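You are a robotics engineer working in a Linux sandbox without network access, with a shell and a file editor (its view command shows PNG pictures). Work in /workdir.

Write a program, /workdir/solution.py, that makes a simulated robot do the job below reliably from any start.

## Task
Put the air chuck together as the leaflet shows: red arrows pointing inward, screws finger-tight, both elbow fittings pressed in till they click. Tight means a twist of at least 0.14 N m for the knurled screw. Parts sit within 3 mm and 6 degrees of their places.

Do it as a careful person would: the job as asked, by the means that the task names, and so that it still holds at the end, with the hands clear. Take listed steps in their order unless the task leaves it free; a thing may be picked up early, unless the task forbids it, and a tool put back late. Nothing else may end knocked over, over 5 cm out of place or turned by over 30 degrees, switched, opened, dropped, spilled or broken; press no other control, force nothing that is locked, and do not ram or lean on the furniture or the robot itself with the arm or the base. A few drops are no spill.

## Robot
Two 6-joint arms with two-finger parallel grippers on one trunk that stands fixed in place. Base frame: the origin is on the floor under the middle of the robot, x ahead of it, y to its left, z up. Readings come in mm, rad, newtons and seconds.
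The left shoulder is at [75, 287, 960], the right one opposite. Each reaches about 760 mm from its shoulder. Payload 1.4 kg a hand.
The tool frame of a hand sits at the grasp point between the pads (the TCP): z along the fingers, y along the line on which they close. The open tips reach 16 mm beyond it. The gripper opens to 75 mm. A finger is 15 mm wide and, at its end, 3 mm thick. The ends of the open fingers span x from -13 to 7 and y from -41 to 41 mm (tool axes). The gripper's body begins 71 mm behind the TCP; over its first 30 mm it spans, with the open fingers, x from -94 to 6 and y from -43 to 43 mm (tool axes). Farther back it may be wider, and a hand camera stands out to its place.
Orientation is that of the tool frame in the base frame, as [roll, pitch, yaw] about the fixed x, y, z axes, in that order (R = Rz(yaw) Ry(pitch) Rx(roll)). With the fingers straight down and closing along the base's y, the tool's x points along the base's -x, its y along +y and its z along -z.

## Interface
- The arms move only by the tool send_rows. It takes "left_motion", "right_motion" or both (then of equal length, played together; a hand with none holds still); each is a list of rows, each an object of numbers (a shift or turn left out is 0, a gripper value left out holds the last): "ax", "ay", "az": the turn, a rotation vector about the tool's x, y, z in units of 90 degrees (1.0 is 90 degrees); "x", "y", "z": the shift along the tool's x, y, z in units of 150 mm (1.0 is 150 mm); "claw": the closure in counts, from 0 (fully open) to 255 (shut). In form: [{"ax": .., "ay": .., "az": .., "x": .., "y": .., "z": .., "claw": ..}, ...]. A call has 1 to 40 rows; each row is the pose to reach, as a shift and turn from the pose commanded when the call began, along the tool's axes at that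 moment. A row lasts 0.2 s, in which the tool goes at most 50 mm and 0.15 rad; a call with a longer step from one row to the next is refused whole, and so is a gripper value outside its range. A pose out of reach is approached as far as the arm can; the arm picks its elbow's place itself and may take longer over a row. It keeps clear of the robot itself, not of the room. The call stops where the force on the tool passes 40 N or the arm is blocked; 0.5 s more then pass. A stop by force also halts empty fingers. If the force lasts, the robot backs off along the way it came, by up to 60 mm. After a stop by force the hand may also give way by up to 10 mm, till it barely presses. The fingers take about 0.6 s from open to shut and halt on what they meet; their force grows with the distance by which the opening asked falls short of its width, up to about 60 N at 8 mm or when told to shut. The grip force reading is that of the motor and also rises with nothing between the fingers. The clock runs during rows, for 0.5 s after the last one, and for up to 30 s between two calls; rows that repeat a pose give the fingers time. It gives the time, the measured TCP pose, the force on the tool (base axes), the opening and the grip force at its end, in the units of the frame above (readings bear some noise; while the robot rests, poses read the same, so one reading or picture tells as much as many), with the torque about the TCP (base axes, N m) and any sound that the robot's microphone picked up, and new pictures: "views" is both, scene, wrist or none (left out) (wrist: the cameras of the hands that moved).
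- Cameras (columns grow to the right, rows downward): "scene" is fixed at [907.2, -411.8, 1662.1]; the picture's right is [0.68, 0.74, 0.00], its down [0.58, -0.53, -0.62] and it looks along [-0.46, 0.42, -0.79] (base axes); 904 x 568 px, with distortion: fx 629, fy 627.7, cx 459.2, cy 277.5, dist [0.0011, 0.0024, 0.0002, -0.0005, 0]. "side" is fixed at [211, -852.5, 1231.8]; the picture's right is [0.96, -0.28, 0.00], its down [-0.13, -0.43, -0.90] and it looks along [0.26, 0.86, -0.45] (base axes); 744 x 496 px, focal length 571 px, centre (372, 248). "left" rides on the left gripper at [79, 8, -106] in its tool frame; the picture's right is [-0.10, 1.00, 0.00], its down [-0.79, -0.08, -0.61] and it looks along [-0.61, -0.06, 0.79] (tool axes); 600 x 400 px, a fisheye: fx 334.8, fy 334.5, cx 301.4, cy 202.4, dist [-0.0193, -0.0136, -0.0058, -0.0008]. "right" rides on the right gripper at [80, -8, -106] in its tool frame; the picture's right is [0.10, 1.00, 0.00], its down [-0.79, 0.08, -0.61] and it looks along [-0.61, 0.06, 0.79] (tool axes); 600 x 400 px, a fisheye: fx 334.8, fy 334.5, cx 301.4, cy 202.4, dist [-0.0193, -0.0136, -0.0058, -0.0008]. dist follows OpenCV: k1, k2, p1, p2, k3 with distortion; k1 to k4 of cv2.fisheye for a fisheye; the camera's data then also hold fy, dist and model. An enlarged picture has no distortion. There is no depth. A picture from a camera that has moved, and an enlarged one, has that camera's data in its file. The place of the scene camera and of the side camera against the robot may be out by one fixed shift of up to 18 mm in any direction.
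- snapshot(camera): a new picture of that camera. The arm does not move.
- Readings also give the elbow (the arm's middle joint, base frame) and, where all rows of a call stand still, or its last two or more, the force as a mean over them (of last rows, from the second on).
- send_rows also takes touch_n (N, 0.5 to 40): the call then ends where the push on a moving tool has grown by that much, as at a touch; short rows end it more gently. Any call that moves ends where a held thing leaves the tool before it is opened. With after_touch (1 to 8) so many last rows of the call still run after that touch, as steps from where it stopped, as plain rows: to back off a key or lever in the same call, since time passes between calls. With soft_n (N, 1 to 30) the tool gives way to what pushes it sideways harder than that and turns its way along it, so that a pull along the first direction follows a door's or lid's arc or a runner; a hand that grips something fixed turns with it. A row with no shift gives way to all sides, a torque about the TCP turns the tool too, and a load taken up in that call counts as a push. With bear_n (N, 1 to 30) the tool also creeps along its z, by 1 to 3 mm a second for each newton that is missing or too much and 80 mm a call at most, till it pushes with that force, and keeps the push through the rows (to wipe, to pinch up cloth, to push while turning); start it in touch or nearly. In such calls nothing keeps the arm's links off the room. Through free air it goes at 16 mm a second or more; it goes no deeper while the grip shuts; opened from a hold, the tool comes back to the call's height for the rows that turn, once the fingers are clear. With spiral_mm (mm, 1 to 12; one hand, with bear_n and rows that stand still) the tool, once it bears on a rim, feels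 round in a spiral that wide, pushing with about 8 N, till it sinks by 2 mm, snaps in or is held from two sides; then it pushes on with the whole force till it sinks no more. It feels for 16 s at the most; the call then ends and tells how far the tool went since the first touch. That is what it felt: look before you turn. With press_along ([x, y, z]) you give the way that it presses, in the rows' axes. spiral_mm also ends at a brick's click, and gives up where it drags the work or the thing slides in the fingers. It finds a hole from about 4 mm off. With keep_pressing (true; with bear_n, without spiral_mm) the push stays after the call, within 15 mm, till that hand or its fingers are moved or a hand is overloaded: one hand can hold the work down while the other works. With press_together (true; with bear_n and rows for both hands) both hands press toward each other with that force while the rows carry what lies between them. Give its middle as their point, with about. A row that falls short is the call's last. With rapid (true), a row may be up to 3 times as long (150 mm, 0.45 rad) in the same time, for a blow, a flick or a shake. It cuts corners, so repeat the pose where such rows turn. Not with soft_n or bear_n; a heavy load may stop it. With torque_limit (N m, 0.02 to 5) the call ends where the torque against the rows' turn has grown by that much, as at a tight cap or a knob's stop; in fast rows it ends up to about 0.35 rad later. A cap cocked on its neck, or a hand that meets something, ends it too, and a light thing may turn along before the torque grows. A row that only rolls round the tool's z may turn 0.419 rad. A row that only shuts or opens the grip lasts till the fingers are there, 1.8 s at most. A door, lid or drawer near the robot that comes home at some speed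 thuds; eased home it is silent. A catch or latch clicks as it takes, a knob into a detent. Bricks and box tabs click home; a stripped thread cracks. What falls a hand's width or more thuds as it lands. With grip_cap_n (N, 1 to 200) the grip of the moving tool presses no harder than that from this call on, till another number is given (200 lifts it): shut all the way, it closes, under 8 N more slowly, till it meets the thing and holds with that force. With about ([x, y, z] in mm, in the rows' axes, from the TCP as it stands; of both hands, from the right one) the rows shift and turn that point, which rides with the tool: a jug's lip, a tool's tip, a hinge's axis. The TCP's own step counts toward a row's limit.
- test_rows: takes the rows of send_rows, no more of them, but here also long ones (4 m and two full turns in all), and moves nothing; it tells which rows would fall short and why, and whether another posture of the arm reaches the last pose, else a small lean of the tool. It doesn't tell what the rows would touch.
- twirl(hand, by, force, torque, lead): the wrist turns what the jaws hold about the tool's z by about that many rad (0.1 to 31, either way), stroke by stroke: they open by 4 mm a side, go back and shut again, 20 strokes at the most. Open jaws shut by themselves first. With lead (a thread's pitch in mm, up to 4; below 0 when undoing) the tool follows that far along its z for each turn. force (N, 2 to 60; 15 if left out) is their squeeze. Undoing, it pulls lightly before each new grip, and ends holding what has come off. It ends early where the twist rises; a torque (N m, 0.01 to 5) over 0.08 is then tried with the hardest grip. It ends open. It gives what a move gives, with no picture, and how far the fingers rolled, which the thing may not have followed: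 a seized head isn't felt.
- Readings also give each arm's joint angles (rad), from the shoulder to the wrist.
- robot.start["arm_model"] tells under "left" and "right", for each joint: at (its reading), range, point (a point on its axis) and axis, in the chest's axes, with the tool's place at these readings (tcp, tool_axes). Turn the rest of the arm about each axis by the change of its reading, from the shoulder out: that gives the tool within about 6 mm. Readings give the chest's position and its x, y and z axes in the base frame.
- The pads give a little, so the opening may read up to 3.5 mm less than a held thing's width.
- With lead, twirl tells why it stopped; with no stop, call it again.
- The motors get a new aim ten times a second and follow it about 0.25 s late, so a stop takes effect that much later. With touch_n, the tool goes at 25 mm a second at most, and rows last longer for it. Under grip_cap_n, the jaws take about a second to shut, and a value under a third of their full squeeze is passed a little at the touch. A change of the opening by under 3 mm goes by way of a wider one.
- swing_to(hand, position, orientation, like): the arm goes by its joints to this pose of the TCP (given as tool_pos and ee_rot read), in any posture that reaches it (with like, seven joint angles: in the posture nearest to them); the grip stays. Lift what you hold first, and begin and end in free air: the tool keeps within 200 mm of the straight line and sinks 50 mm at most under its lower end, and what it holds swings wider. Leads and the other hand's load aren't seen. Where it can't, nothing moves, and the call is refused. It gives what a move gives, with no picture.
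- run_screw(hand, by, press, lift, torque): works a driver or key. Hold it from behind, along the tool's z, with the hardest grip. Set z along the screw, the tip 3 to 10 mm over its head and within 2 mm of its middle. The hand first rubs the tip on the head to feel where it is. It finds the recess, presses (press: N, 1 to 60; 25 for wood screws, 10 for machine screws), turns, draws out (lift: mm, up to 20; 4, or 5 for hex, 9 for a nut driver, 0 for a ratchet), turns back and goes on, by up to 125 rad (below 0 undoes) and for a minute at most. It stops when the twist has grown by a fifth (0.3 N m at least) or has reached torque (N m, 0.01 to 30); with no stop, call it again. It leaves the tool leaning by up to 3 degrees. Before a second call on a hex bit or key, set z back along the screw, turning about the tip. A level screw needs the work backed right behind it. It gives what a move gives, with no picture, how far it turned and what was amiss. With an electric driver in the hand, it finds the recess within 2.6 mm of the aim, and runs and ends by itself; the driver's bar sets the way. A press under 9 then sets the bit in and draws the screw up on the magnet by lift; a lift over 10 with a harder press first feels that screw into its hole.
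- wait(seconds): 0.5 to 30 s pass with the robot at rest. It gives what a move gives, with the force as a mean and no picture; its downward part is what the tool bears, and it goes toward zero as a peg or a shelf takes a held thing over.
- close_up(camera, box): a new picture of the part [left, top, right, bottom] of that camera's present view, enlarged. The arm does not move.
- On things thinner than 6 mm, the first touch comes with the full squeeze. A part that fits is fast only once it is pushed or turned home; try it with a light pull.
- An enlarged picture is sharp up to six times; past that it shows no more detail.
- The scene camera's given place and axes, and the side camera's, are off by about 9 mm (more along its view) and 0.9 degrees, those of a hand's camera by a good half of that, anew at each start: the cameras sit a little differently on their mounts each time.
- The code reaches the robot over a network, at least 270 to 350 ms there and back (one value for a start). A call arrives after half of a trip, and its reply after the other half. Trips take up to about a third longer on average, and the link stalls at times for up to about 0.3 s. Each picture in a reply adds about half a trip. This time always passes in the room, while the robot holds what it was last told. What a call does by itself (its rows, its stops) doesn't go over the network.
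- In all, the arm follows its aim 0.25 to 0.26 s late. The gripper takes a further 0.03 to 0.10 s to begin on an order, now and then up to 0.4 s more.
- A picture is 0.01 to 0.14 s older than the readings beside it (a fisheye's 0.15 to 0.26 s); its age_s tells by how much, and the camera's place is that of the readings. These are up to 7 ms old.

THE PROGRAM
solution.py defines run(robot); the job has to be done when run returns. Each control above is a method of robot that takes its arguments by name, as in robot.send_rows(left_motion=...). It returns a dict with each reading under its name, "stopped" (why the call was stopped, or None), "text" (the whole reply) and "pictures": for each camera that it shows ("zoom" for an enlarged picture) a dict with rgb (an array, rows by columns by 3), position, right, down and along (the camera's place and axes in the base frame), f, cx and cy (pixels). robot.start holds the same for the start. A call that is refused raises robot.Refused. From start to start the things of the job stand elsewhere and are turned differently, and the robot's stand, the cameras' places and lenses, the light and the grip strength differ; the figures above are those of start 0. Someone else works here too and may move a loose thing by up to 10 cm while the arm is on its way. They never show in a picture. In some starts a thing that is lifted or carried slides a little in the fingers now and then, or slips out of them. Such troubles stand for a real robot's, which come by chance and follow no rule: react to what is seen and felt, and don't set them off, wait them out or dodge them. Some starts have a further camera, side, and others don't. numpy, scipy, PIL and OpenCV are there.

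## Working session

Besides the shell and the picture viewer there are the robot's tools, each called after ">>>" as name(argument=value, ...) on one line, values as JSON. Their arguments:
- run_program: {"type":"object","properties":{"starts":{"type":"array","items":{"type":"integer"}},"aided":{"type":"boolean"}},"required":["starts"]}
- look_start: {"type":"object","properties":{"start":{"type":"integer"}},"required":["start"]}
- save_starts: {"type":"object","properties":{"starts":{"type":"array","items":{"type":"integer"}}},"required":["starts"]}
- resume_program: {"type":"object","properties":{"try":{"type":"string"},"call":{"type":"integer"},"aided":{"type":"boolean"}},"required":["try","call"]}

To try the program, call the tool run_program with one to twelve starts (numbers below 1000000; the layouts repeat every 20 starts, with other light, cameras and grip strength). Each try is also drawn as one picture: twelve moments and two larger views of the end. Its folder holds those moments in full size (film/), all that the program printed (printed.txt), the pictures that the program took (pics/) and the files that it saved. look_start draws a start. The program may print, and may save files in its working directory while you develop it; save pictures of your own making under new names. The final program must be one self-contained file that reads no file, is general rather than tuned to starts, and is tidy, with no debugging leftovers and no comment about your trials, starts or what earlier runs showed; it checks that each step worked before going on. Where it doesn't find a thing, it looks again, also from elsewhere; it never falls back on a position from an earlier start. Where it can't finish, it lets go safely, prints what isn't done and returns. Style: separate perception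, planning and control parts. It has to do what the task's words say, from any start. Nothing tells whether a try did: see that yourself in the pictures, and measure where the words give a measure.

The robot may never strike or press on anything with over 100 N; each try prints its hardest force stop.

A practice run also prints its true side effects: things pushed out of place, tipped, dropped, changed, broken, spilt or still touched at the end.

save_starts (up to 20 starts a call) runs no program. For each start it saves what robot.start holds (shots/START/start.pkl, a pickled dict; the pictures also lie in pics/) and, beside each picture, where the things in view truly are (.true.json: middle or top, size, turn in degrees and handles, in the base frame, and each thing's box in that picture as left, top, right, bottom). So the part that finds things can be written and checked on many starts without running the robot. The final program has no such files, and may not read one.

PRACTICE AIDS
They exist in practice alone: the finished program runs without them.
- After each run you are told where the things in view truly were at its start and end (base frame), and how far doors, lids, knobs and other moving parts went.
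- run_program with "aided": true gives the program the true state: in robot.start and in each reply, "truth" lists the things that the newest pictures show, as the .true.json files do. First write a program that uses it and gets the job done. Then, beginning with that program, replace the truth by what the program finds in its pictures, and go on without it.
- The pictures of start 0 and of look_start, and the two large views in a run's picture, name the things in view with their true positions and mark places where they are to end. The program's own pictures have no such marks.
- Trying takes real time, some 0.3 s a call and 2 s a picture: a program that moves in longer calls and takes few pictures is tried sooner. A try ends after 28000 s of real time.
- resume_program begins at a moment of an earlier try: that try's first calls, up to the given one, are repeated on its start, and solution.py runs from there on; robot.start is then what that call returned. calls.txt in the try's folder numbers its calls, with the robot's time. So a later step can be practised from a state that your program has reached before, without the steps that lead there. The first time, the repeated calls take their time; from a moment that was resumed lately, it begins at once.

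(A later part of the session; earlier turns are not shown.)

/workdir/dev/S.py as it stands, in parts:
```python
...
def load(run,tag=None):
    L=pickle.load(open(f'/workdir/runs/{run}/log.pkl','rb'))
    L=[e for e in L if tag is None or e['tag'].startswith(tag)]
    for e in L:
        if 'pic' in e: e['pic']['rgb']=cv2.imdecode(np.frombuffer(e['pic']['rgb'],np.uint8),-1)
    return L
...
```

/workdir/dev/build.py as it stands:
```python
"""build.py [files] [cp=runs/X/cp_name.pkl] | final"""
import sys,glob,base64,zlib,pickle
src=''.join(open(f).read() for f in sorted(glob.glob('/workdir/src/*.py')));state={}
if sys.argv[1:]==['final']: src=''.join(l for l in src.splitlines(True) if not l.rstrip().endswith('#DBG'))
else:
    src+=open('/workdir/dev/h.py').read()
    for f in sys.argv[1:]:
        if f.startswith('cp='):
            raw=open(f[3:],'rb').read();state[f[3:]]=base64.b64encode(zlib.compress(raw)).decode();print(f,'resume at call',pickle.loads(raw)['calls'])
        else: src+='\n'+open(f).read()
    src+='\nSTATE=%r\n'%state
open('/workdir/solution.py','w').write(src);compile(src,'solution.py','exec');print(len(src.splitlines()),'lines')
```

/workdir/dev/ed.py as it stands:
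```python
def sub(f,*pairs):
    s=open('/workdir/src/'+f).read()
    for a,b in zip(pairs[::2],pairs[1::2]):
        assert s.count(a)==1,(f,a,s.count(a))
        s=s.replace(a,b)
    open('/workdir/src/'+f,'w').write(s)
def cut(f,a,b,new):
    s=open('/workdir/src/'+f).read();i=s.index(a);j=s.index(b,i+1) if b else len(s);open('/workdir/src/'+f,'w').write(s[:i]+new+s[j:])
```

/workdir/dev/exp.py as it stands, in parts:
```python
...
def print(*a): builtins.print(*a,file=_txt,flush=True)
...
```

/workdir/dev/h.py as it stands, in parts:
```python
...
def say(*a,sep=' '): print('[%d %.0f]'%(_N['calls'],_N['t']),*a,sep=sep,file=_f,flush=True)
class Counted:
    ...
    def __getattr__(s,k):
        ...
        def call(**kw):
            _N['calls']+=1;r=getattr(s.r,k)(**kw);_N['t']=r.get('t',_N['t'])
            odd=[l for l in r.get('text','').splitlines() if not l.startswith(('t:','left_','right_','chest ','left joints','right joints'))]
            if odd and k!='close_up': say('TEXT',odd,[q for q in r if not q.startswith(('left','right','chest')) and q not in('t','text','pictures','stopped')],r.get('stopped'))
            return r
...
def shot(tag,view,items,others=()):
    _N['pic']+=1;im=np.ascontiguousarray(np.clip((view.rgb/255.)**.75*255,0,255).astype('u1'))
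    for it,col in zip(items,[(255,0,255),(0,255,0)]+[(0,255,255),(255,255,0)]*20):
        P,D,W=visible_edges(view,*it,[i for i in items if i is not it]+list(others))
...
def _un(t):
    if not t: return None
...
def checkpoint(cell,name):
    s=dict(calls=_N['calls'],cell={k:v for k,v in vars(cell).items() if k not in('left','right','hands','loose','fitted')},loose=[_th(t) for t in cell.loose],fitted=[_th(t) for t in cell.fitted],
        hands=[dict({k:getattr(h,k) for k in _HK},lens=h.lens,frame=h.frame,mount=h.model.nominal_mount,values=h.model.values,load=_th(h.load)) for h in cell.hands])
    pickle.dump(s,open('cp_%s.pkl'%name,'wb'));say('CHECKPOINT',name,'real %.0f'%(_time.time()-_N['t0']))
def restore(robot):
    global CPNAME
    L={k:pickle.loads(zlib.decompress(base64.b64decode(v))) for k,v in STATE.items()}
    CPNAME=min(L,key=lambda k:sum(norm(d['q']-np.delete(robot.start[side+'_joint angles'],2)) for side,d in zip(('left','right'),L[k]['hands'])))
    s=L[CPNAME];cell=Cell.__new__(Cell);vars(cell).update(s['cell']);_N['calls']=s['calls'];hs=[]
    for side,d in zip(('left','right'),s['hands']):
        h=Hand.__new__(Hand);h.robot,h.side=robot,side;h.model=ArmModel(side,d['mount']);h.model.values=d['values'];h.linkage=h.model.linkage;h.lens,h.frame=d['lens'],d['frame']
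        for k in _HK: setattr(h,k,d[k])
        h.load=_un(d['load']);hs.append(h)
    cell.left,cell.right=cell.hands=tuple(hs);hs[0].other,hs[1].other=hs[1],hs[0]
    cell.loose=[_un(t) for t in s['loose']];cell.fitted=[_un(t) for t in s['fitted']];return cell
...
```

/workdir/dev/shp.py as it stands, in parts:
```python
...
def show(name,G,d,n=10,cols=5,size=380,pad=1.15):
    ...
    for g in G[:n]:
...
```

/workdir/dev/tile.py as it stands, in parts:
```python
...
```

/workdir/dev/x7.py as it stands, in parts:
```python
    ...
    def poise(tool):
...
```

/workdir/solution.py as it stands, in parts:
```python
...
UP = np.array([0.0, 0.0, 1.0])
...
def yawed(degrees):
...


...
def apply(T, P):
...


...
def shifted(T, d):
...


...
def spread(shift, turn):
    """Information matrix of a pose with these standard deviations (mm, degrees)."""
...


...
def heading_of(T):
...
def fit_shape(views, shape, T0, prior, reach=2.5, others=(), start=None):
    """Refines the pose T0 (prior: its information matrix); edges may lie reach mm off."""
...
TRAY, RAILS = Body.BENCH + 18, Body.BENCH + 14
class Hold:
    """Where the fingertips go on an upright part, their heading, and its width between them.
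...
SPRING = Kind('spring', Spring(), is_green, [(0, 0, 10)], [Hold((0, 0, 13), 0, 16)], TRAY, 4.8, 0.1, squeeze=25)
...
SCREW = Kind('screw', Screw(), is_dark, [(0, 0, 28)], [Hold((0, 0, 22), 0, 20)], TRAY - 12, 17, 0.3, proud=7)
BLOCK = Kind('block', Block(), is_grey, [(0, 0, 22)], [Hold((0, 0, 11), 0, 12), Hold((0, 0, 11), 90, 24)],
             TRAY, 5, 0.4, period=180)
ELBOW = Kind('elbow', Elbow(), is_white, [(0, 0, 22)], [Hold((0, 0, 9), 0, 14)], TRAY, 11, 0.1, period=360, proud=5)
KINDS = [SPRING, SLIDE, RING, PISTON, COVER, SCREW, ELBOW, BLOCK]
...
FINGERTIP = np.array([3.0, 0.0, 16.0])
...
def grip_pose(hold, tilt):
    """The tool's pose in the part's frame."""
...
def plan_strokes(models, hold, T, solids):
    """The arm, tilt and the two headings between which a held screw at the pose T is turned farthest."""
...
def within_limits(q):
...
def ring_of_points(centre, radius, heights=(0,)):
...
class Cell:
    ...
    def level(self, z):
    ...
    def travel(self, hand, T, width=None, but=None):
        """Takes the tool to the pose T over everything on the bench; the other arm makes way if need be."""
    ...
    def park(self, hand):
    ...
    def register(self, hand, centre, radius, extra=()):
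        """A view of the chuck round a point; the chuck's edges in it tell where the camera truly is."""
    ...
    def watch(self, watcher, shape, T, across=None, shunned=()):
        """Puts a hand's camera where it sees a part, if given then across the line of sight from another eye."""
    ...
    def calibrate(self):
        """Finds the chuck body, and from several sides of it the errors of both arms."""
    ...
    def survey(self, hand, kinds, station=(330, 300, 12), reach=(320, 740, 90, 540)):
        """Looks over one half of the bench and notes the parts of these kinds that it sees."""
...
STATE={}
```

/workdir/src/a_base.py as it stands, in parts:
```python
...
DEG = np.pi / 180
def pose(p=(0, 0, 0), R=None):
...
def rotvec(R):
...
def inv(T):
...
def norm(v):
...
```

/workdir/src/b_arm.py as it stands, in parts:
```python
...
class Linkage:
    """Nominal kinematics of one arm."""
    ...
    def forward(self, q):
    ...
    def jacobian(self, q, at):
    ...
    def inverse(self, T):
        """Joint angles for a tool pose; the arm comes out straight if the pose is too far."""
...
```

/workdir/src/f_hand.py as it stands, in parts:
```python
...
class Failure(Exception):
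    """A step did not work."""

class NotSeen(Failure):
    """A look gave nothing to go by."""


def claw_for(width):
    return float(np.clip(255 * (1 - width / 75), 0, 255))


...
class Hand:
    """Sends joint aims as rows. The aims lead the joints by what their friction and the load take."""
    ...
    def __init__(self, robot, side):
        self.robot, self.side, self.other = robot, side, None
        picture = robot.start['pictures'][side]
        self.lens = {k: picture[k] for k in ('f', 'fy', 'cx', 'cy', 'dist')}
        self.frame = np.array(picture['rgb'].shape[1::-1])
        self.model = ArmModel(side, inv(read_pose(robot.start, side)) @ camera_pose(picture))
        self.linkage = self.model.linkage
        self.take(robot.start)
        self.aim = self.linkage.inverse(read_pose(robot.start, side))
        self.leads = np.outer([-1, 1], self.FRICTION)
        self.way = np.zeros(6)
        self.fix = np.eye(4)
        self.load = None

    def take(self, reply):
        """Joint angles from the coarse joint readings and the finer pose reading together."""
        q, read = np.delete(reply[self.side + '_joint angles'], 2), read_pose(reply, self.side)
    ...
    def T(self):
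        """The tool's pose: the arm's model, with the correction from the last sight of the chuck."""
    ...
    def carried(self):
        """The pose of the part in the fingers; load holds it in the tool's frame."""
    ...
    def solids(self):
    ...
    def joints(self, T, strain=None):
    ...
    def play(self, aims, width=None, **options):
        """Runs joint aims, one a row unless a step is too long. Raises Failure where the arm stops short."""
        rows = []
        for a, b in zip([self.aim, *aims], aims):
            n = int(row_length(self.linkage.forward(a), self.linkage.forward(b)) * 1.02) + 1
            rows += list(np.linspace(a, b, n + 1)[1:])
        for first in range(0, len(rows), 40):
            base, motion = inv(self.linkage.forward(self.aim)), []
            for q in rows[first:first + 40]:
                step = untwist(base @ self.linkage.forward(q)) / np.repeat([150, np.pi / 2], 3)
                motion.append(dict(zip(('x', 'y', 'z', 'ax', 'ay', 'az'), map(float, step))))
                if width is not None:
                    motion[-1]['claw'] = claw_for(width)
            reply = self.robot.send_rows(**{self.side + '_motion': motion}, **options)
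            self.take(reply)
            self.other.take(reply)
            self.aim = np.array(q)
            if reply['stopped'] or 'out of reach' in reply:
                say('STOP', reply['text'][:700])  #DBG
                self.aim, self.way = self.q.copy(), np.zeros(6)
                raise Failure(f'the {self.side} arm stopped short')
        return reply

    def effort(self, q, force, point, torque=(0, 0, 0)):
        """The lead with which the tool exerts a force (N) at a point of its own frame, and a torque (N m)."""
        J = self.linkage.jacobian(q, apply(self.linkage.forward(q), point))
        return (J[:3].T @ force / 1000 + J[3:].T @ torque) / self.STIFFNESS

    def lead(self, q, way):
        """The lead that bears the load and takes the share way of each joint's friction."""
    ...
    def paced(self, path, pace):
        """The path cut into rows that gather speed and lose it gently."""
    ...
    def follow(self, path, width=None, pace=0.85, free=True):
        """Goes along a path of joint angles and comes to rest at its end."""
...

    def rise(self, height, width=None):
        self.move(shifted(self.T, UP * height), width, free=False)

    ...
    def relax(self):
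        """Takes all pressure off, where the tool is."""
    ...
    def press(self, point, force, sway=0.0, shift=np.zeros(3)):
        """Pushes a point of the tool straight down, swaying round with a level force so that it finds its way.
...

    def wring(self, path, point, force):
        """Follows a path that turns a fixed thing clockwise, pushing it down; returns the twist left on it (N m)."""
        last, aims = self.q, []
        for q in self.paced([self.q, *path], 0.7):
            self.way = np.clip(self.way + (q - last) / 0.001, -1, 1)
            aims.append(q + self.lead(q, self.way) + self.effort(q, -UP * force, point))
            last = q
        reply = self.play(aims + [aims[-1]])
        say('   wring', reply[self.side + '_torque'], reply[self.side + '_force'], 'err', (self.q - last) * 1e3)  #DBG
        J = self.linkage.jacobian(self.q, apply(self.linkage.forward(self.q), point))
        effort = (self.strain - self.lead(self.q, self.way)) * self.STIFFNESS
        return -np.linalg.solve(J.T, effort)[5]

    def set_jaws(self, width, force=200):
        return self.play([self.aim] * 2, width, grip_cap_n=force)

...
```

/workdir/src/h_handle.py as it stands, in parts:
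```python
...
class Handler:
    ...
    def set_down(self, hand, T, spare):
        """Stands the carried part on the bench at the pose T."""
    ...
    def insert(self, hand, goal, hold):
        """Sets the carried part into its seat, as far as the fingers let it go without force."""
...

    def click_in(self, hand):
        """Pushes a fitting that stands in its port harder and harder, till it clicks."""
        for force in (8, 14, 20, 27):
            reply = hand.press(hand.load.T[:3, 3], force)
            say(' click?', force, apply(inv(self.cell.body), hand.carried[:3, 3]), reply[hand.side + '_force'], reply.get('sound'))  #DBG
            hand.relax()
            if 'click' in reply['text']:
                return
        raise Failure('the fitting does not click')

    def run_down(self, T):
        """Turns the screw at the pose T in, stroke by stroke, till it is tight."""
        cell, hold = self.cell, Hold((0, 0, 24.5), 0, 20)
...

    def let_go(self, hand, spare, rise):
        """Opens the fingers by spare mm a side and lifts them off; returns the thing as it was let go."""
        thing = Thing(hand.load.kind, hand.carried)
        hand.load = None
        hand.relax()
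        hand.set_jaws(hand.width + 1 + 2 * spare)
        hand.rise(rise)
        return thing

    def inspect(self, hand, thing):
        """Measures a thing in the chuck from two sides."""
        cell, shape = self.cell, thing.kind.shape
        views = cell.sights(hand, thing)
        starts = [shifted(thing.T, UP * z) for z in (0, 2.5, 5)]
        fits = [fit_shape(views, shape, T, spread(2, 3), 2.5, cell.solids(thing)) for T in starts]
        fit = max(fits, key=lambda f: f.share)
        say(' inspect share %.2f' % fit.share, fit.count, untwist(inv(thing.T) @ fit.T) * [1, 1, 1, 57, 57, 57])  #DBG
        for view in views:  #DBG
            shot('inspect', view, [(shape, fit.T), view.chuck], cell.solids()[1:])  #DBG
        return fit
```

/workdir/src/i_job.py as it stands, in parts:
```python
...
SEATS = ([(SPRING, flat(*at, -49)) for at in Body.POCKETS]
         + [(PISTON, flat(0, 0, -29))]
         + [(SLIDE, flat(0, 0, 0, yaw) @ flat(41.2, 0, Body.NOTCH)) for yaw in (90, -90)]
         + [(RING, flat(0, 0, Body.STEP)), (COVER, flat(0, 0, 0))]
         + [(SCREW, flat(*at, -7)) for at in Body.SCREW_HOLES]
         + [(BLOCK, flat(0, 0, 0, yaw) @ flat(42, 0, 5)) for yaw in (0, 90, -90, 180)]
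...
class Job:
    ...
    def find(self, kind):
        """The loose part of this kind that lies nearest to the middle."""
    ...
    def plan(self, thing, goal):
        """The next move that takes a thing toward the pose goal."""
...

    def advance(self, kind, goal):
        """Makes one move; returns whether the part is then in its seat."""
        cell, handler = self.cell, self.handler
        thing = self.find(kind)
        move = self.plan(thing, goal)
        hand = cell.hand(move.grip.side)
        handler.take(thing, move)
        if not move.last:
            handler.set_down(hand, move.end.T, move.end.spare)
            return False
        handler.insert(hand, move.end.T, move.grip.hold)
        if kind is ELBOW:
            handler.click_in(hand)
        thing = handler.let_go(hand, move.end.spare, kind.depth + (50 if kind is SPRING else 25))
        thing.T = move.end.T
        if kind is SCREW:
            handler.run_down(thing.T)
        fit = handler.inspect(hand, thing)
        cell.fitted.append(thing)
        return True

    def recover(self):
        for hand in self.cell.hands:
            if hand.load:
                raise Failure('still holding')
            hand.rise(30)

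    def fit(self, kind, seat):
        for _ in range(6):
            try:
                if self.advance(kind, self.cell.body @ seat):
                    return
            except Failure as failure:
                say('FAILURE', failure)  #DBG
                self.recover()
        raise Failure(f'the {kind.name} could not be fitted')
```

```bash
cd /workdir/dev; cat > qz2.py <<'E'
from S import *
L=Linkage('right');R=pickle.load(open('/workdir/runs/022_start4/id.pkl','rb'));q0=R[0]['aim'];out={}
I=lambda v:''.join('%4d'%round(x*1e3) for x in v[1:4])
for r in R:
    J=L.jacobian(r['q'],np.array(r['pos']));tau=J[:3].T@r['F']/1e3+J[3:].T@r['M'];y=-tau/Hand.STIFFNESS
    out.setdefault(r['name'],[]).append(I(r['aim']-q0)+' q'+I(r['q']-q0)+' true'+I(r['q']+y-r['aim']))
for i in range(40): print(' |'.join(v[i] if i<len(v) else ' '*43 for v in out.values()))
E
python qz2.py
```

```text
   0   0   0 q   1  -3  -4 true -10 -18-103 | -44  82 -38 q -20  78 -34 true  37  22 194 |   0   0   0 q  -2 -12   1 true   3  -6  38
  -1   2  -1 q   1  -3  -4 true   0 -14 -90 | -43  81 -37 q -20  78 -34 true  29  16 163 |   0   2   0 q  -2  -9   1 true  19   6  72
  -2   4  -2 q   1  -4  -1 true  -4 -20 -76 | -43  80 -36 q -21  78 -34 true  31  21 182 |   0   4   0 q  -2  -9   0 true  11  -3  34
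  -4   7  -3 q   1  -4  -1 true  -1 -21 -78 | -42  78 -35 q -21  78 -34 true  30  22 174 |   0   6   0 q  -2  -5   0 true -15 -28-113
  -5   9  -4 q   1  -4  -1 true   2 -18 -36 | -41  77 -34 q -21  78 -34 true  17   5  56 |   0   8   0 q  -2  -5   0 true   6  -6  27
  -6  11  -5 q   1  -4  -1 true   5 -19 -25 | -41  76 -33 q -21  78 -34 true  18   7  51 |   0  10   0 q  -1   3  -2 true  -1  -8 -15
  -7  13  -6 q   1  -4  -1 true  -2 -27 -46 | -40  74 -32 q -21  78 -34 true  27  19 116 |   0  12   0 q  -1   3  -2 true  -1 -10 -17
  -8  15  -7 q   2  12  -6 true   5 -12 -62 | -39  73 -31 q -22  78 -34 true  29  25 137 |   0  14   0 q  -1   6  -3 true  18  16 141
  -9  18  -8 q   1  12  -6 true  17   6  88 | -38  72 -30 q -22  79 -34 true  24  21 102 |   0  16   0 q  -1   7  -2 true   9   0  40
 -10  20  -9 q   0  14  -6 true   9   0  68 | -38  70 -29 q -22  79 -34 true  22  21  91 |   0  18   0 q   2   5   5 true -14 -33-123
 -12  22 -10 q   0  14  -6 true  17   3  93 | -37  69 -28 q -23  80 -35 true  22  28 129 |   0  20   0 q   2   5   5 true   2 -16 -11
 -13  24 -11 q   0  14  -7 true  18   0  92 | -36  68 -27 q -23  73 -34 true   3  -9 -96 |   0  22   0 q   3  10   5 true  15   7 135
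 -14  26 -12 q  -1  31 -13 true  25  25 139 | -36  66 -26 q -23  72 -33 true   2  -7 -79 |   0  24   0 q   2  12   4 true   4 -14 -16
 -15  28 -13 q  -1  33 -14 true   4  -2 -17 | -35  65 -25 q -22  71 -32 true  -4 -12-101 |   0  26   0 q   2  17   4 true  15   3  65
 -16  30 -14 q  -2  33 -14 true  13   4  24 | -34  64 -24 q -23  71 -33 true  -1  -5 -61 |   0  28   0 q   2  27   1 true  16  18 134
 -17  32 -15 q  -2  34 -15 true  28  24 165 | -34  62 -23 q -23  71 -32 true   4  -2 -85 |   0  30   0 q   3  35  -3 true  15  22 113
 -18  34 -16 q  -2  34 -15 true  27  20 162 | -33  61 -22 q -23  71 -32 true  -2  -3 -77 |   0  32   0 q   3  26   3 true -10 -28-160
 -19  37 -17 q  -2  34 -15 true  32  22 175 | -32  60 -21 q -23  70 -32 true  18  25  88 |   0  34   0 q   4  24   4 true   6  -9   0
 -21  39 -18 q  -2  35 -15 true  33  22 190 | -32  58 -20 q -23  70 -32 true   0   1 -72 |   0  36   0 q   4  24   4 true   5 -11   1
 -22  41 -19 q  -3  35 -15 true  31  16 170 | -31  57 -19 q -24  70 -33 true  -6  -2 -98 |   0  38   0 q   4  42  -4 true  15  21 109
 -23  43 -20 q  -3  35 -15 true  30  13 170 | -30  56 -18 q -24  69 -33 true  18  42 219 |   0  40   0 q   4  42  -4 true  16  19 105
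 -24  45 -21 q  -3  36 -15 true  28   8 140 | -30  54 -17 q -23  68 -32 true   2  17  39 |   0  42   0 q   3  43   0 true  -9 -14 -92
 -25  47 -22 q  -4  36 -15 true  31   9 163 | -29  53 -16 q -24  69 -33 true  12  25  40 |   0  44   0 q   4  42   0 true   2  -7 -46
 -26  49 -23 q  -4  40 -16 true  39  18 195 | -28  51 -15 q -24  69 -33 true   5  26  62 |   0  46   0 q   4  45  -3 true  17  17 112
 -27  51 -24 q  -5  41 -16 true  40  18 208 | -27  50 -14 q -24  54 -16 true  -7 -13-114 |   0  48   0 q   4  46  -3 true  -1  -5  -5
 -28  53 -25 q  -5  40 -16 true  42  14 188 | -27  49 -13 q -24  54 -16 true -17 -18-144 |   0  50   0 q   4  46  -3 true   8   3  59
 -29  55 -26 q  -5  41 -15 true  40  10 173 | -26  47 -12 q -24  47 -14 true  -7 -17-121 |   0  52   0 q   4  52  -4 true   3   1  13
 -30  57 -27 q  -5  42 -16 true  38   8 187 | -25  46 -11 q -24  46 -14 true -13 -19-135 |   0  54   0 q   4  52  -4 true   8   5  47
 -31  59 -28 q  -5  42 -16 true  39   4 161 | -25  45 -10 q -24  44 -13 true -26 -40-271 |   0  56   0 q   3  63  -8 true   7  13  30
 -32  61 -28 q  -6  47 -18 true  40  10 177 | -24  43  -9 q -24  40 -13 true -13 -25-165 |   0  58   0 q   5  45   3 true  -7 -32-137
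 -33  63 -29 q  -7  47 -18 true  39   6 178 |                                            |   0  60   0 q   5  45   3 true   8  -7  67
 -35  65 -30 q  -7  47 -18 true  40   4 180 |                                            |   0  62   0 q   5  66  -4 true  18  20  99
 -36  67 -31 q -10  59 -25 true  37  15 181 |                                            |   0  64   0 q   5  66  -4 true  10  13  86
 -37  69 -32 q -10  59 -25 true  38  13 178 |                                            |   0  66   0 q   5  66  -4 true  -2  -7 -39
 -38  71 -33 q -11  61 -27 true  36   6 121 |                                            |   0  68   0 q   5  66  -4 true   9   5  37
 -39  73 -34 q -11  60 -27 true  33   2 126 |                                            |   0  70   0 q   5  75  -5 true  19  25 118
 -40  74 -35 q -11  60 -27 true  38   4 139 |                                            |   0  72   0 q   5  80  -7 true  14  24 109
 -41  76 -36 q -11  60 -27 true  33  -5 108 |                                            |   0  74   0 q   5  80  -7 true  13  21 102
 -42  78 -37 q -15  70 -32 true  39  17 194 |                                            |   0  76   0 q   5  76   2 true   0  -5 -25
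 -43  80 -37 q -16  70 -32 true  37  13 187 |                                            |   0  78   0 q   5  76   2 true   2  -2  26
```

```bash
cd /workdir/dev; cat > qz3.py <<'E'
from S import *
import re,itertools
L=Linkage('right');R=pickle.load(open('/workdir/runs/022_start4/id.pkl','rb'));q0=R[0]['aim']
A=[r['aim'] for r in R];Q=[r['q'] for r in R]
R1=np.array([[int(x) for x in re.findall(r'-?\d+',l.split('aim')[1])][:6] for l in open('/workdir/runs/021_start4/log.txt') if '] aim' in l],float)*1e-3
A+=[q0+np.r_[0,r[:3],0,0] for r in R1];Q+=[q0+np.r_[0,r[3:],0,0] for r in R1];A=np.array(A);Q=np.array(Q)
def score(Atrue):
    best=[]
    for j in (2,3):
        b=9
        for f in np.arange(0,.016,.002):
            q=np.zeros(len(A));x=Atrue[0,j]
            for i in range(len(A)): x=q[i]=np.clip(x,Atrue[i,j]-f,Atrue[i,j]+f)
            s=np.std(q-Q[:,j])
            if s<b: b,bf=s,f
        best+=[b*1e3,bf*1e3]
    return np.array(best)
print('exact',score(A));TT=[L.forward(a) for a in A];res=[]
def rr(v,s): return np.round(np.array(v)/s)*s if s else np.array(v)
for ps in (0,1):
  for kind,steps in (('euler',(0,.005,.01,.5*DEG,DEG,.02)),('quat',(.002,.005,.01)),('rv',(.005,.01,.02)),('mat',(.01,))):
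    for s in steps:
        out=[]
        for T in TT:
            r=Rotation.from_matrix(T[:3,:3])
            r={'euler':lambda:Rotation.from_euler('xyz',rr(r.as_euler('xyz'),s)),'quat':lambda:Rotation.from_quat(rr(r.as_quat(),s)),'rv':lambda:Rotation.from_rotvec(rr(r.as_rotvec(),s)),'mat':lambda:Rotation.from_matrix(rr(T[:3,:3],s))}[kind]()
            out.append(L.inverse(pose(rr(T[:3,3],ps),r.as_matrix())))
        res.append((score(np.array(out)),ps,kind,s))
for r in sorted(res,key=lambda r:r[0][0])[:4]: print(r)
# tolerance IK
res=[]
for tp,tr,lam,w in itertools.product((.5,1,1.5,2),(.005,.01,.02),(.005,.01,.02,.05,.1),(.05,.1,.2,.3,.5,1)):
    q=A[0].copy();out=[];last=A[0]
    for a in A:
        for u in (.5,1,1):
            T=L.forward(last+(a-last)*u)
            for it in range(30):
                F=L.forward(q);e=np.r_[(T[:3,3]-F[:3,3])/1e3,rotvec(T@inv(F))]
                if norm(e[:3])*1e3<tp and norm(e[3:])<tr: break
                W=np.r_[1,1,1,w,w,w];J=L.jacobian(q,F[:3,3])*np.r_[[1e-3]*3,1,1,1][:,None]*W[:,None]
                q=q+J.T@np.linalg.solve(J@J.T+lam**2*np.eye(6),e*W)
        last=a;out.append(q.copy())
    res.append((score(np.array(out)),tp,tr,lam,w))
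for r in sorted(res,key=lambda r:r[0][0])[:6]: print(r)
E
time python qz3.py
```

```text
exact [8.15 6.   5.69 4.  ]
(array([8.12, 8.  , 4.48, 8.  ]), 0, 'rv', 0.005)
(array([8.15, 6.  , 5.69, 4.  ]), 0, 'euler', 0)
(array([ 8.35, 10.  ,  4.88, 12.  ]), 0, 'euler', 0.008726646259971648)
(array([8.36, 8.  , 5.12, 6.  ]), 0, 'quat', 0.002)
(array([7.12, 0.  , 4.77, 0.  ]), 1, 0.005, 0.02, 0.5)
(array([7.13, 0.  , 4.84, 0.  ]), 1, 0.005, 0.02, 1)
(array([7.14, 0.  , 4.64, 0.  ]), 1, 0.005, 0.02, 0.3)
(array([7.4 , 2.  , 4.42, 2.  ]), 0.5, 0.005, 0.02, 0.2)
(array([7.44, 0.  , 4.74, 0.  ]), 1, 0.01, 0.02, 0.3)
(array([7.46, 0.  , 4.88, 0.  ]), 1, 0.01, 0.02, 0.5)
real	3m25.962s
user	3m25.771s
sys	0m0.177s
```

```bash
cd /workdir
python - <<'E'
import sys;sys.path.insert(0,'dev')
from ed import *
sub('f_hand.py','''class NotSeen(Failure):
    """A look gave nothing to go by."""
''','''class NotSeen(Failure):
    """A look gave nothing to go by."""


class Stopped(Failure):
    """A move ended before its last row."""
''',
'''        self.load = None

    def take''','''        self.load = None
        self.heard = ''

    def take''',
'''            self.aim = np.array(q)
''','''            self.aim = np.array(q)
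            self.heard += str(reply.get('heard', ''))
''',
'''                say('STOP', reply['text'][:700])  #DBG
''','',
'''raise Failure(f'the {self.side} arm stopped short')''','''raise Stopped(reply['stopped'] or f'the {self.side} arm fell short')''',
'Raises Failure where the arm stops short.','Raises Stopped where the arm stops short.',
'''    def rise(self''','''    def poise(self, T, width=None):
        """Moves to the pose T, and again as long as the fingertips are well off their place."""
        for _ in range(5):
            off = apply(self.T, FINGERTIP) - apply(T, FINGERTIP)
            say('  poise', off)  #DBG
            if norm(off[:2]) < 2.5 and -2.2 < off[2] < 3:
                return
            self.move(T, width, pace=0.2)

    def rise(self''')
cut('f_hand.py','    def wring','    def set_jaws','''    def wring(self, path, force, pace, **options):
        """Follows a path that turns a fixed thing clockwise, pushing it down; returns the twist read at its end (N m)."""
        last, aims = self.q, []
        for q in self.paced([self.q, *path], pace):
            self.way = np.clip(self.way + (q - last) / 0.001, -1, 1)
            aims.append(q + self.lead(q, self.way) + self.effort(q, -UP * force, FINGERTIP))
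            last = q
        return self.play(aims + [aims[-1]] * 2, **options)[self.side + '_torque'][2]

''')
sub('f_hand.py','''    def effort(self, q, force, point, torque=(0, 0, 0)):''','''    def effort(self, q, force, point, torque=(0, 0, 0)):''')
cut('h_handle.py','    def click_in','    def let_go','''    def click_in(self, hand):
        """Pushes a fitting that stands in its port harder and harder, till it clicks."""
        hand.heard = ''
        for force in (12, 15, 19):
            reply = hand.press(hand.load.T[:3, 3], force)
            say(' click?', force, apply(inv(self.cell.body), hand.carried[:3, 3]), reply[hand.side + '_force'], hand.heard)  #DBG
            hand.relax()
            if 'snap' in hand.heard or 'click' in hand.heard:
                return
        raise Failure('the fitting does not click')

''')
open('src/h_screw.py','w').write('''

class Screwing:
    """Runs the knurled screw in the seat T down with the fingers, stroke by stroke, till it is tight."""

    HOLD, OPEN = Hold((0, 0, 23), 0, 20), 29
    TIGHT = 0.18

    def __init__(self, cell, T):
        self.cell, self.T = cell, T
        strokes = plan_strokes(cell.models, self.HOLD, T, cell.solids())
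        say('strokes', strokes)  #DBG
        if strokes is None:
            raise Failure('there is no room to turn the screw')
        side, tilt, self.first, self.last = strokes
        self.hand, self.grip = cell.hand(side), grip_pose(self.HOLD, tilt)

    def tool(self, heading):
        return pose(self.T[:3, 3], yawed(heading)) @ self.grip

    def arc(self, heading):
        """Joint angles round the screw, from where the hand is to this heading."""
        now = heading_of(self.hand.T)
        headings = np.linspace(now, heading, int(abs(heading - now) / 5) + 2)[1:]
        return [within_limits(self.hand.joints(self.tool(h))) for h in headings]

    def height(self):
        """How far the screw stands above its seat; None if it does not show."""
        cell, shape = self.cell, SCREW.shape
        try:
            view = cell.register(self.hand, apply(self.T, (0, 0, 15)), 55, [(shape, self.T)])
        except NotSeen:
            return None
        fits = [fit_shape(view, shape, shifted(self.T, UP * z), spread([0.3, 0.3, 3], 1), 2.5, cell.solids())
                for z in (0, 3, 6)]
        fit = max(fits, key=lambda f: f.share)
        say('  screw at %.2f' % fit.share, apply(inv(self.T), fit.T[:3, 3]))  #DBG
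        if fit.share < 0.65: shot('screw', view, [(shape, fit.T), view.chuck])  #DBG
        return fit.T[2, 3] - self.T[2, 3] if fit.share > 0.5 else None

    def turn(self, start, end, pace, **options):
        """Grips the head and turns it between two headings; returns the twist read, or None if stopped."""
        hand = self.hand
        hand.poise(self.tool(start))
        hand.set_jaws(0)
        try:
            twist = hand.wring(self.arc(end), 2.0, pace, **options)
        except Stopped:
            twist = None
        say(' turn', start, '%.0f' % heading_of(hand.T), 'width', hand.width, 'twist', twist, apply(hand.T, FINGERTIP) - apply(self.T, self.HOLD.point))  #DBG
        hand.relax()
        hand.set_jaws(self.OPEN)
        return twist

    def is_tight(self):
        """Compares the twist of a short turn of the head with that of the same turn with open fingers."""
        hand, start = self.hand, (self.first + self.last) / 2 + 10
        hand.follow(self.arc(start))
        idle = hand.wring(self.arc(start - 20), 0.0, 0.2)
        hand.follow(self.arc(start))
        twist = self.turn(start, start - 20, 0.2)
        say(' proof', idle, twist)  #DBG
        return twist is not None and twist - idle > self.TIGHT

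    def run_down(self):
        cell, hand = self.cell, self.hand
        cell.park(hand.other)
        cell.travel(hand, shifted(self.tool(self.first), UP * 22), self.OPEN)
        hand.move(self.tool(self.first), pace=0.2)
        stopped = False
        for _ in range(26):
            height = self.height()
            if stopped if height is None else height < (0.7 if stopped else 0.15):
                if self.is_tight():
                    hand.rise(25)
                    return
                hand.follow(self.arc(self.first))
            stopped = self.turn(self.first, self.last, 0.7, torque_limit=0.18) is None
            hand.follow(self.arc(self.first))
        raise Failure('the screw does not get tight')
''')
cut('i_job.py','    def advance',None,'''    def advance(self, kind, goal):
        """Makes one move; returns the part if it is then in its seat."""
        cell, handler = self.cell, self.handler
        thing = self.find(kind)
        move = self.plan(thing, goal)
        hand = cell.hand(move.grip.side)
        self.origin = move.start
        handler.take(thing, move)
        if not move.last:
            handler.set_down(hand, move.end.T, move.end.spare)
            return None
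        handler.insert(hand, move.end.T, move.grip.hold)
        if kind is ELBOW:
            handler.click_in(hand)
        thing = handler.let_go(hand, move.end.spare, kind.depth + (50 if kind is SPRING else 25))
        thing.T = move.end.T
        if kind is SCREW:
            Screwing(cell, thing.T).run_down()
        fit = handler.inspect(hand, thing)
        cell.fitted.append(thing)
        return thing

    def recover(self):
        cell = self.cell
        for hand in cell.hands:
            if hand.load and hand.width < min(hold.width for hold in hand.load.kind.holds) - 3:
                say('LOST', hand.load.kind.name, hand.carried[:3, 3], apply(inv(cell.body), hand.carried[:3, 3]), hand.heard)  #DBG
                lost, hand.load = hand.carried, None
                hand.rise(30, 75)
                cell.park(hand); cell.park(hand.other); checkpoint(cell, 'lost%d' % _N['calls']); hand.robot.snapshot(camera='scene')  #DBG
                for h in cell.hands:  #DBG
                    try: cell.watch(h, BLOCK.shape, pose([*lost[:2, 3], cell.level(TRAY)])); shot('lost', cell.view(h, ring_of_points(np.array([*lost[:2, 3], cell.level(TRAY)]), 110)), []); cell.park(h)  #DBG
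                    except Failure: pass  #DBG
            elif hand.load:
                hand.rise(30)
                checkpoint(cell, 'held%d' % _N['calls'])  #DBG
                self.handler.set_down(hand, self.origin.T, self.origin.spare)
            else:
                hand.rise(30)
        cell.survey(cell.left, KINDS[:4])
        cell.survey(cell.right, KINDS[4:])

    def fit(self, kind, seat):
        for _ in range(6):
            try:
                if self.advance(kind, self.cell.body @ seat):
                    return
            except Failure as failure:
                say('FAILURE', failure)  #DBG
                if 'no loose' in str(failure) or 'no grip' in str(failure): break  #DBG
                self.recover()
        raise Failure(f'the {kind.name} could not be fitted')
''')
sub('h_handle.py','''        fit = max(fits, key=lambda f: f.share)
        say(' inspect share''','''        fit = max(fits, key=lambda f: f.share)
        say(' INSPECT', thing.kind.name, 'share''')
s=open('dev/h.py').read().replace("'real %.0f'%(_time.time()-_N['t0'])","'real %.0f cpu %.0f'%(_time.time()-_N['t0'],_time.process_time())").replace("h.load=_un(d['load']);","h.load=_un(d['load']);h.heard='';")
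s=s.replace("if odd and k!='close_up': say('TEXT',odd,[q for q in r if not q.startswith(('left','right','chest')) and q not in('t','text','pictures','stopped')],r.get('stopped'))","if odd and k not in('close_up','snapshot'): say('TEXT',str(odd).replace('; the commanded pose is now the measured one',''))")
open('dev/h.py','w').write(s)
E
cat > dev/x9.py <<'E'
def exp(cell):
    if not STATE:
        cell.calibrate();cell.survey(cell.left,KINDS[:4]);cell.survey(cell.right,KINDS[4:]);checkpoint(cell,'survey')
    J=Job(cell);bad=[]
    for i in range(18):
        say('=== SEAT',i)
        try: J.fit(*SEATS[i])
        except Failure as e:
            say('GIVEUP',i,e);bad.append(i)
            if any(h.load for h in cell.hands): break
            if i==7: break
        checkpoint(cell,'done%d'%i)
    for h in cell.hands: cell.park(h)
    print('not done',bad)
E
python dev/build.py dev/x9.py; cat dev/p1.py | head -30; python -m pyflakes solution.py 2>&1 | head
```

```text
2173 lines
from S import *
say=lambda *a,**k:print(*a,end=' ')
st=pickle.load(open('/workdir/shots/0/start.pkl','rb'))
M={s:ArmModel(s,inv(read_pose(st,s))@camera_pose(st['pictures'][s])) for s in('left','right')}
B=flat(564,1,804);body=[(Body(),B)]
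G=dict(spring=[flat(*p,-49) for p in Body.POCKETS],piston=[flat(0,0,-29)],slide=[flat(0,41,-12,90),flat(0,-41,-12,-90)],ring=[flat(0,0,-6)],cover=[flat(0,0,0)],
 screw=[flat(*p,-7) for p in Body.SCREW_HOLES],block=[flat(0,0,0,a)@flat(42,0,5) for a in(0,90,180,270)],elbow=[flat(*p,-30) for p in Body.PORTS])
for start in map(int,sys.argv[1:]):
    tr=json.load(open(f'/workdir/shots/{start}/pics/000_scene.true.json'))['things'];loose=[]
    for t in tr:
        k=[k for k in KINDS if k.name==t['name'].split()[-1]]
        if k: loose.append(Thing(k[0],flat(*t['centre'][:2],t['foot_top_z'][0],t['yaw']+(90 if k[0] is COVER else 0))))
    bl=[t for t in loose if t.kind is BLOCK]
    for i in(1.1,2.2): loose.append(Thing(ELBOW,shifted(bl[-1].T,(bl[-1].T-bl[-2].T)[:3,3]*i)))
    fitted=[]
    for k in(SPRING,PISTON,SLIDE,RING,COVER,SCREW,BLOCK,ELBOW):
        grips=all_grips(M,k,range(0,57,4))
        for g in G[k.name]:
            th=[t for t in loose if t.kind is k][0];loose.remove(th);T=th.T
            for leg in range(3):
                t0=time.time();near=[t.solid for t in loose]+body+fitted
                spots=[] if k in(SCREW,ELBOW) or k.big else [Place(k,flat(385,0,740,a),near+[level_solid(740),(Slab(110),flat(0,0,758))],30) for a in range(0,k.period or 1,15)]
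                m=plan_route(grips,Place(k,T,near+[level_solid(max(T[2,3],758 if k is SCREW else 0))],30),Place(k,B@g,near,k.depth+(55 if k is SPRING else 14),True),spots,2)
                if not m: print(k.name,g[:2,3],'NONE');break
                gr=m.grip;print(k.name,g[:2,3].round(),gr.side,m.last,'tilt %.0f hd %.0f %.0f'%(180-tilt_of(gr.T),heading_of(m.start.T@gr.T),heading_of(m.end.T@gr.T)),gr.hold.point.round(),gr.hold.width,'spare %.1f %.1f'%(m.start.spare,m.end.spare),'room %.2f %.2f'%(gr.model.room(m.start.T@gr.T),gr.model.room(m.end.T@gr.T)),'%.1fs'%(time.time()-t0))
                T=m.end.T
                if m.last: break
            if k is SCREW: t0=time.time();print('  strokes',plan_strokes(M,Hold((0,0,24),0,20),B@g,near),'%.1f'%(time.time()-t0))
            fitted.append((k.shape,B@g))
python3.13: No module named pyflakes
```

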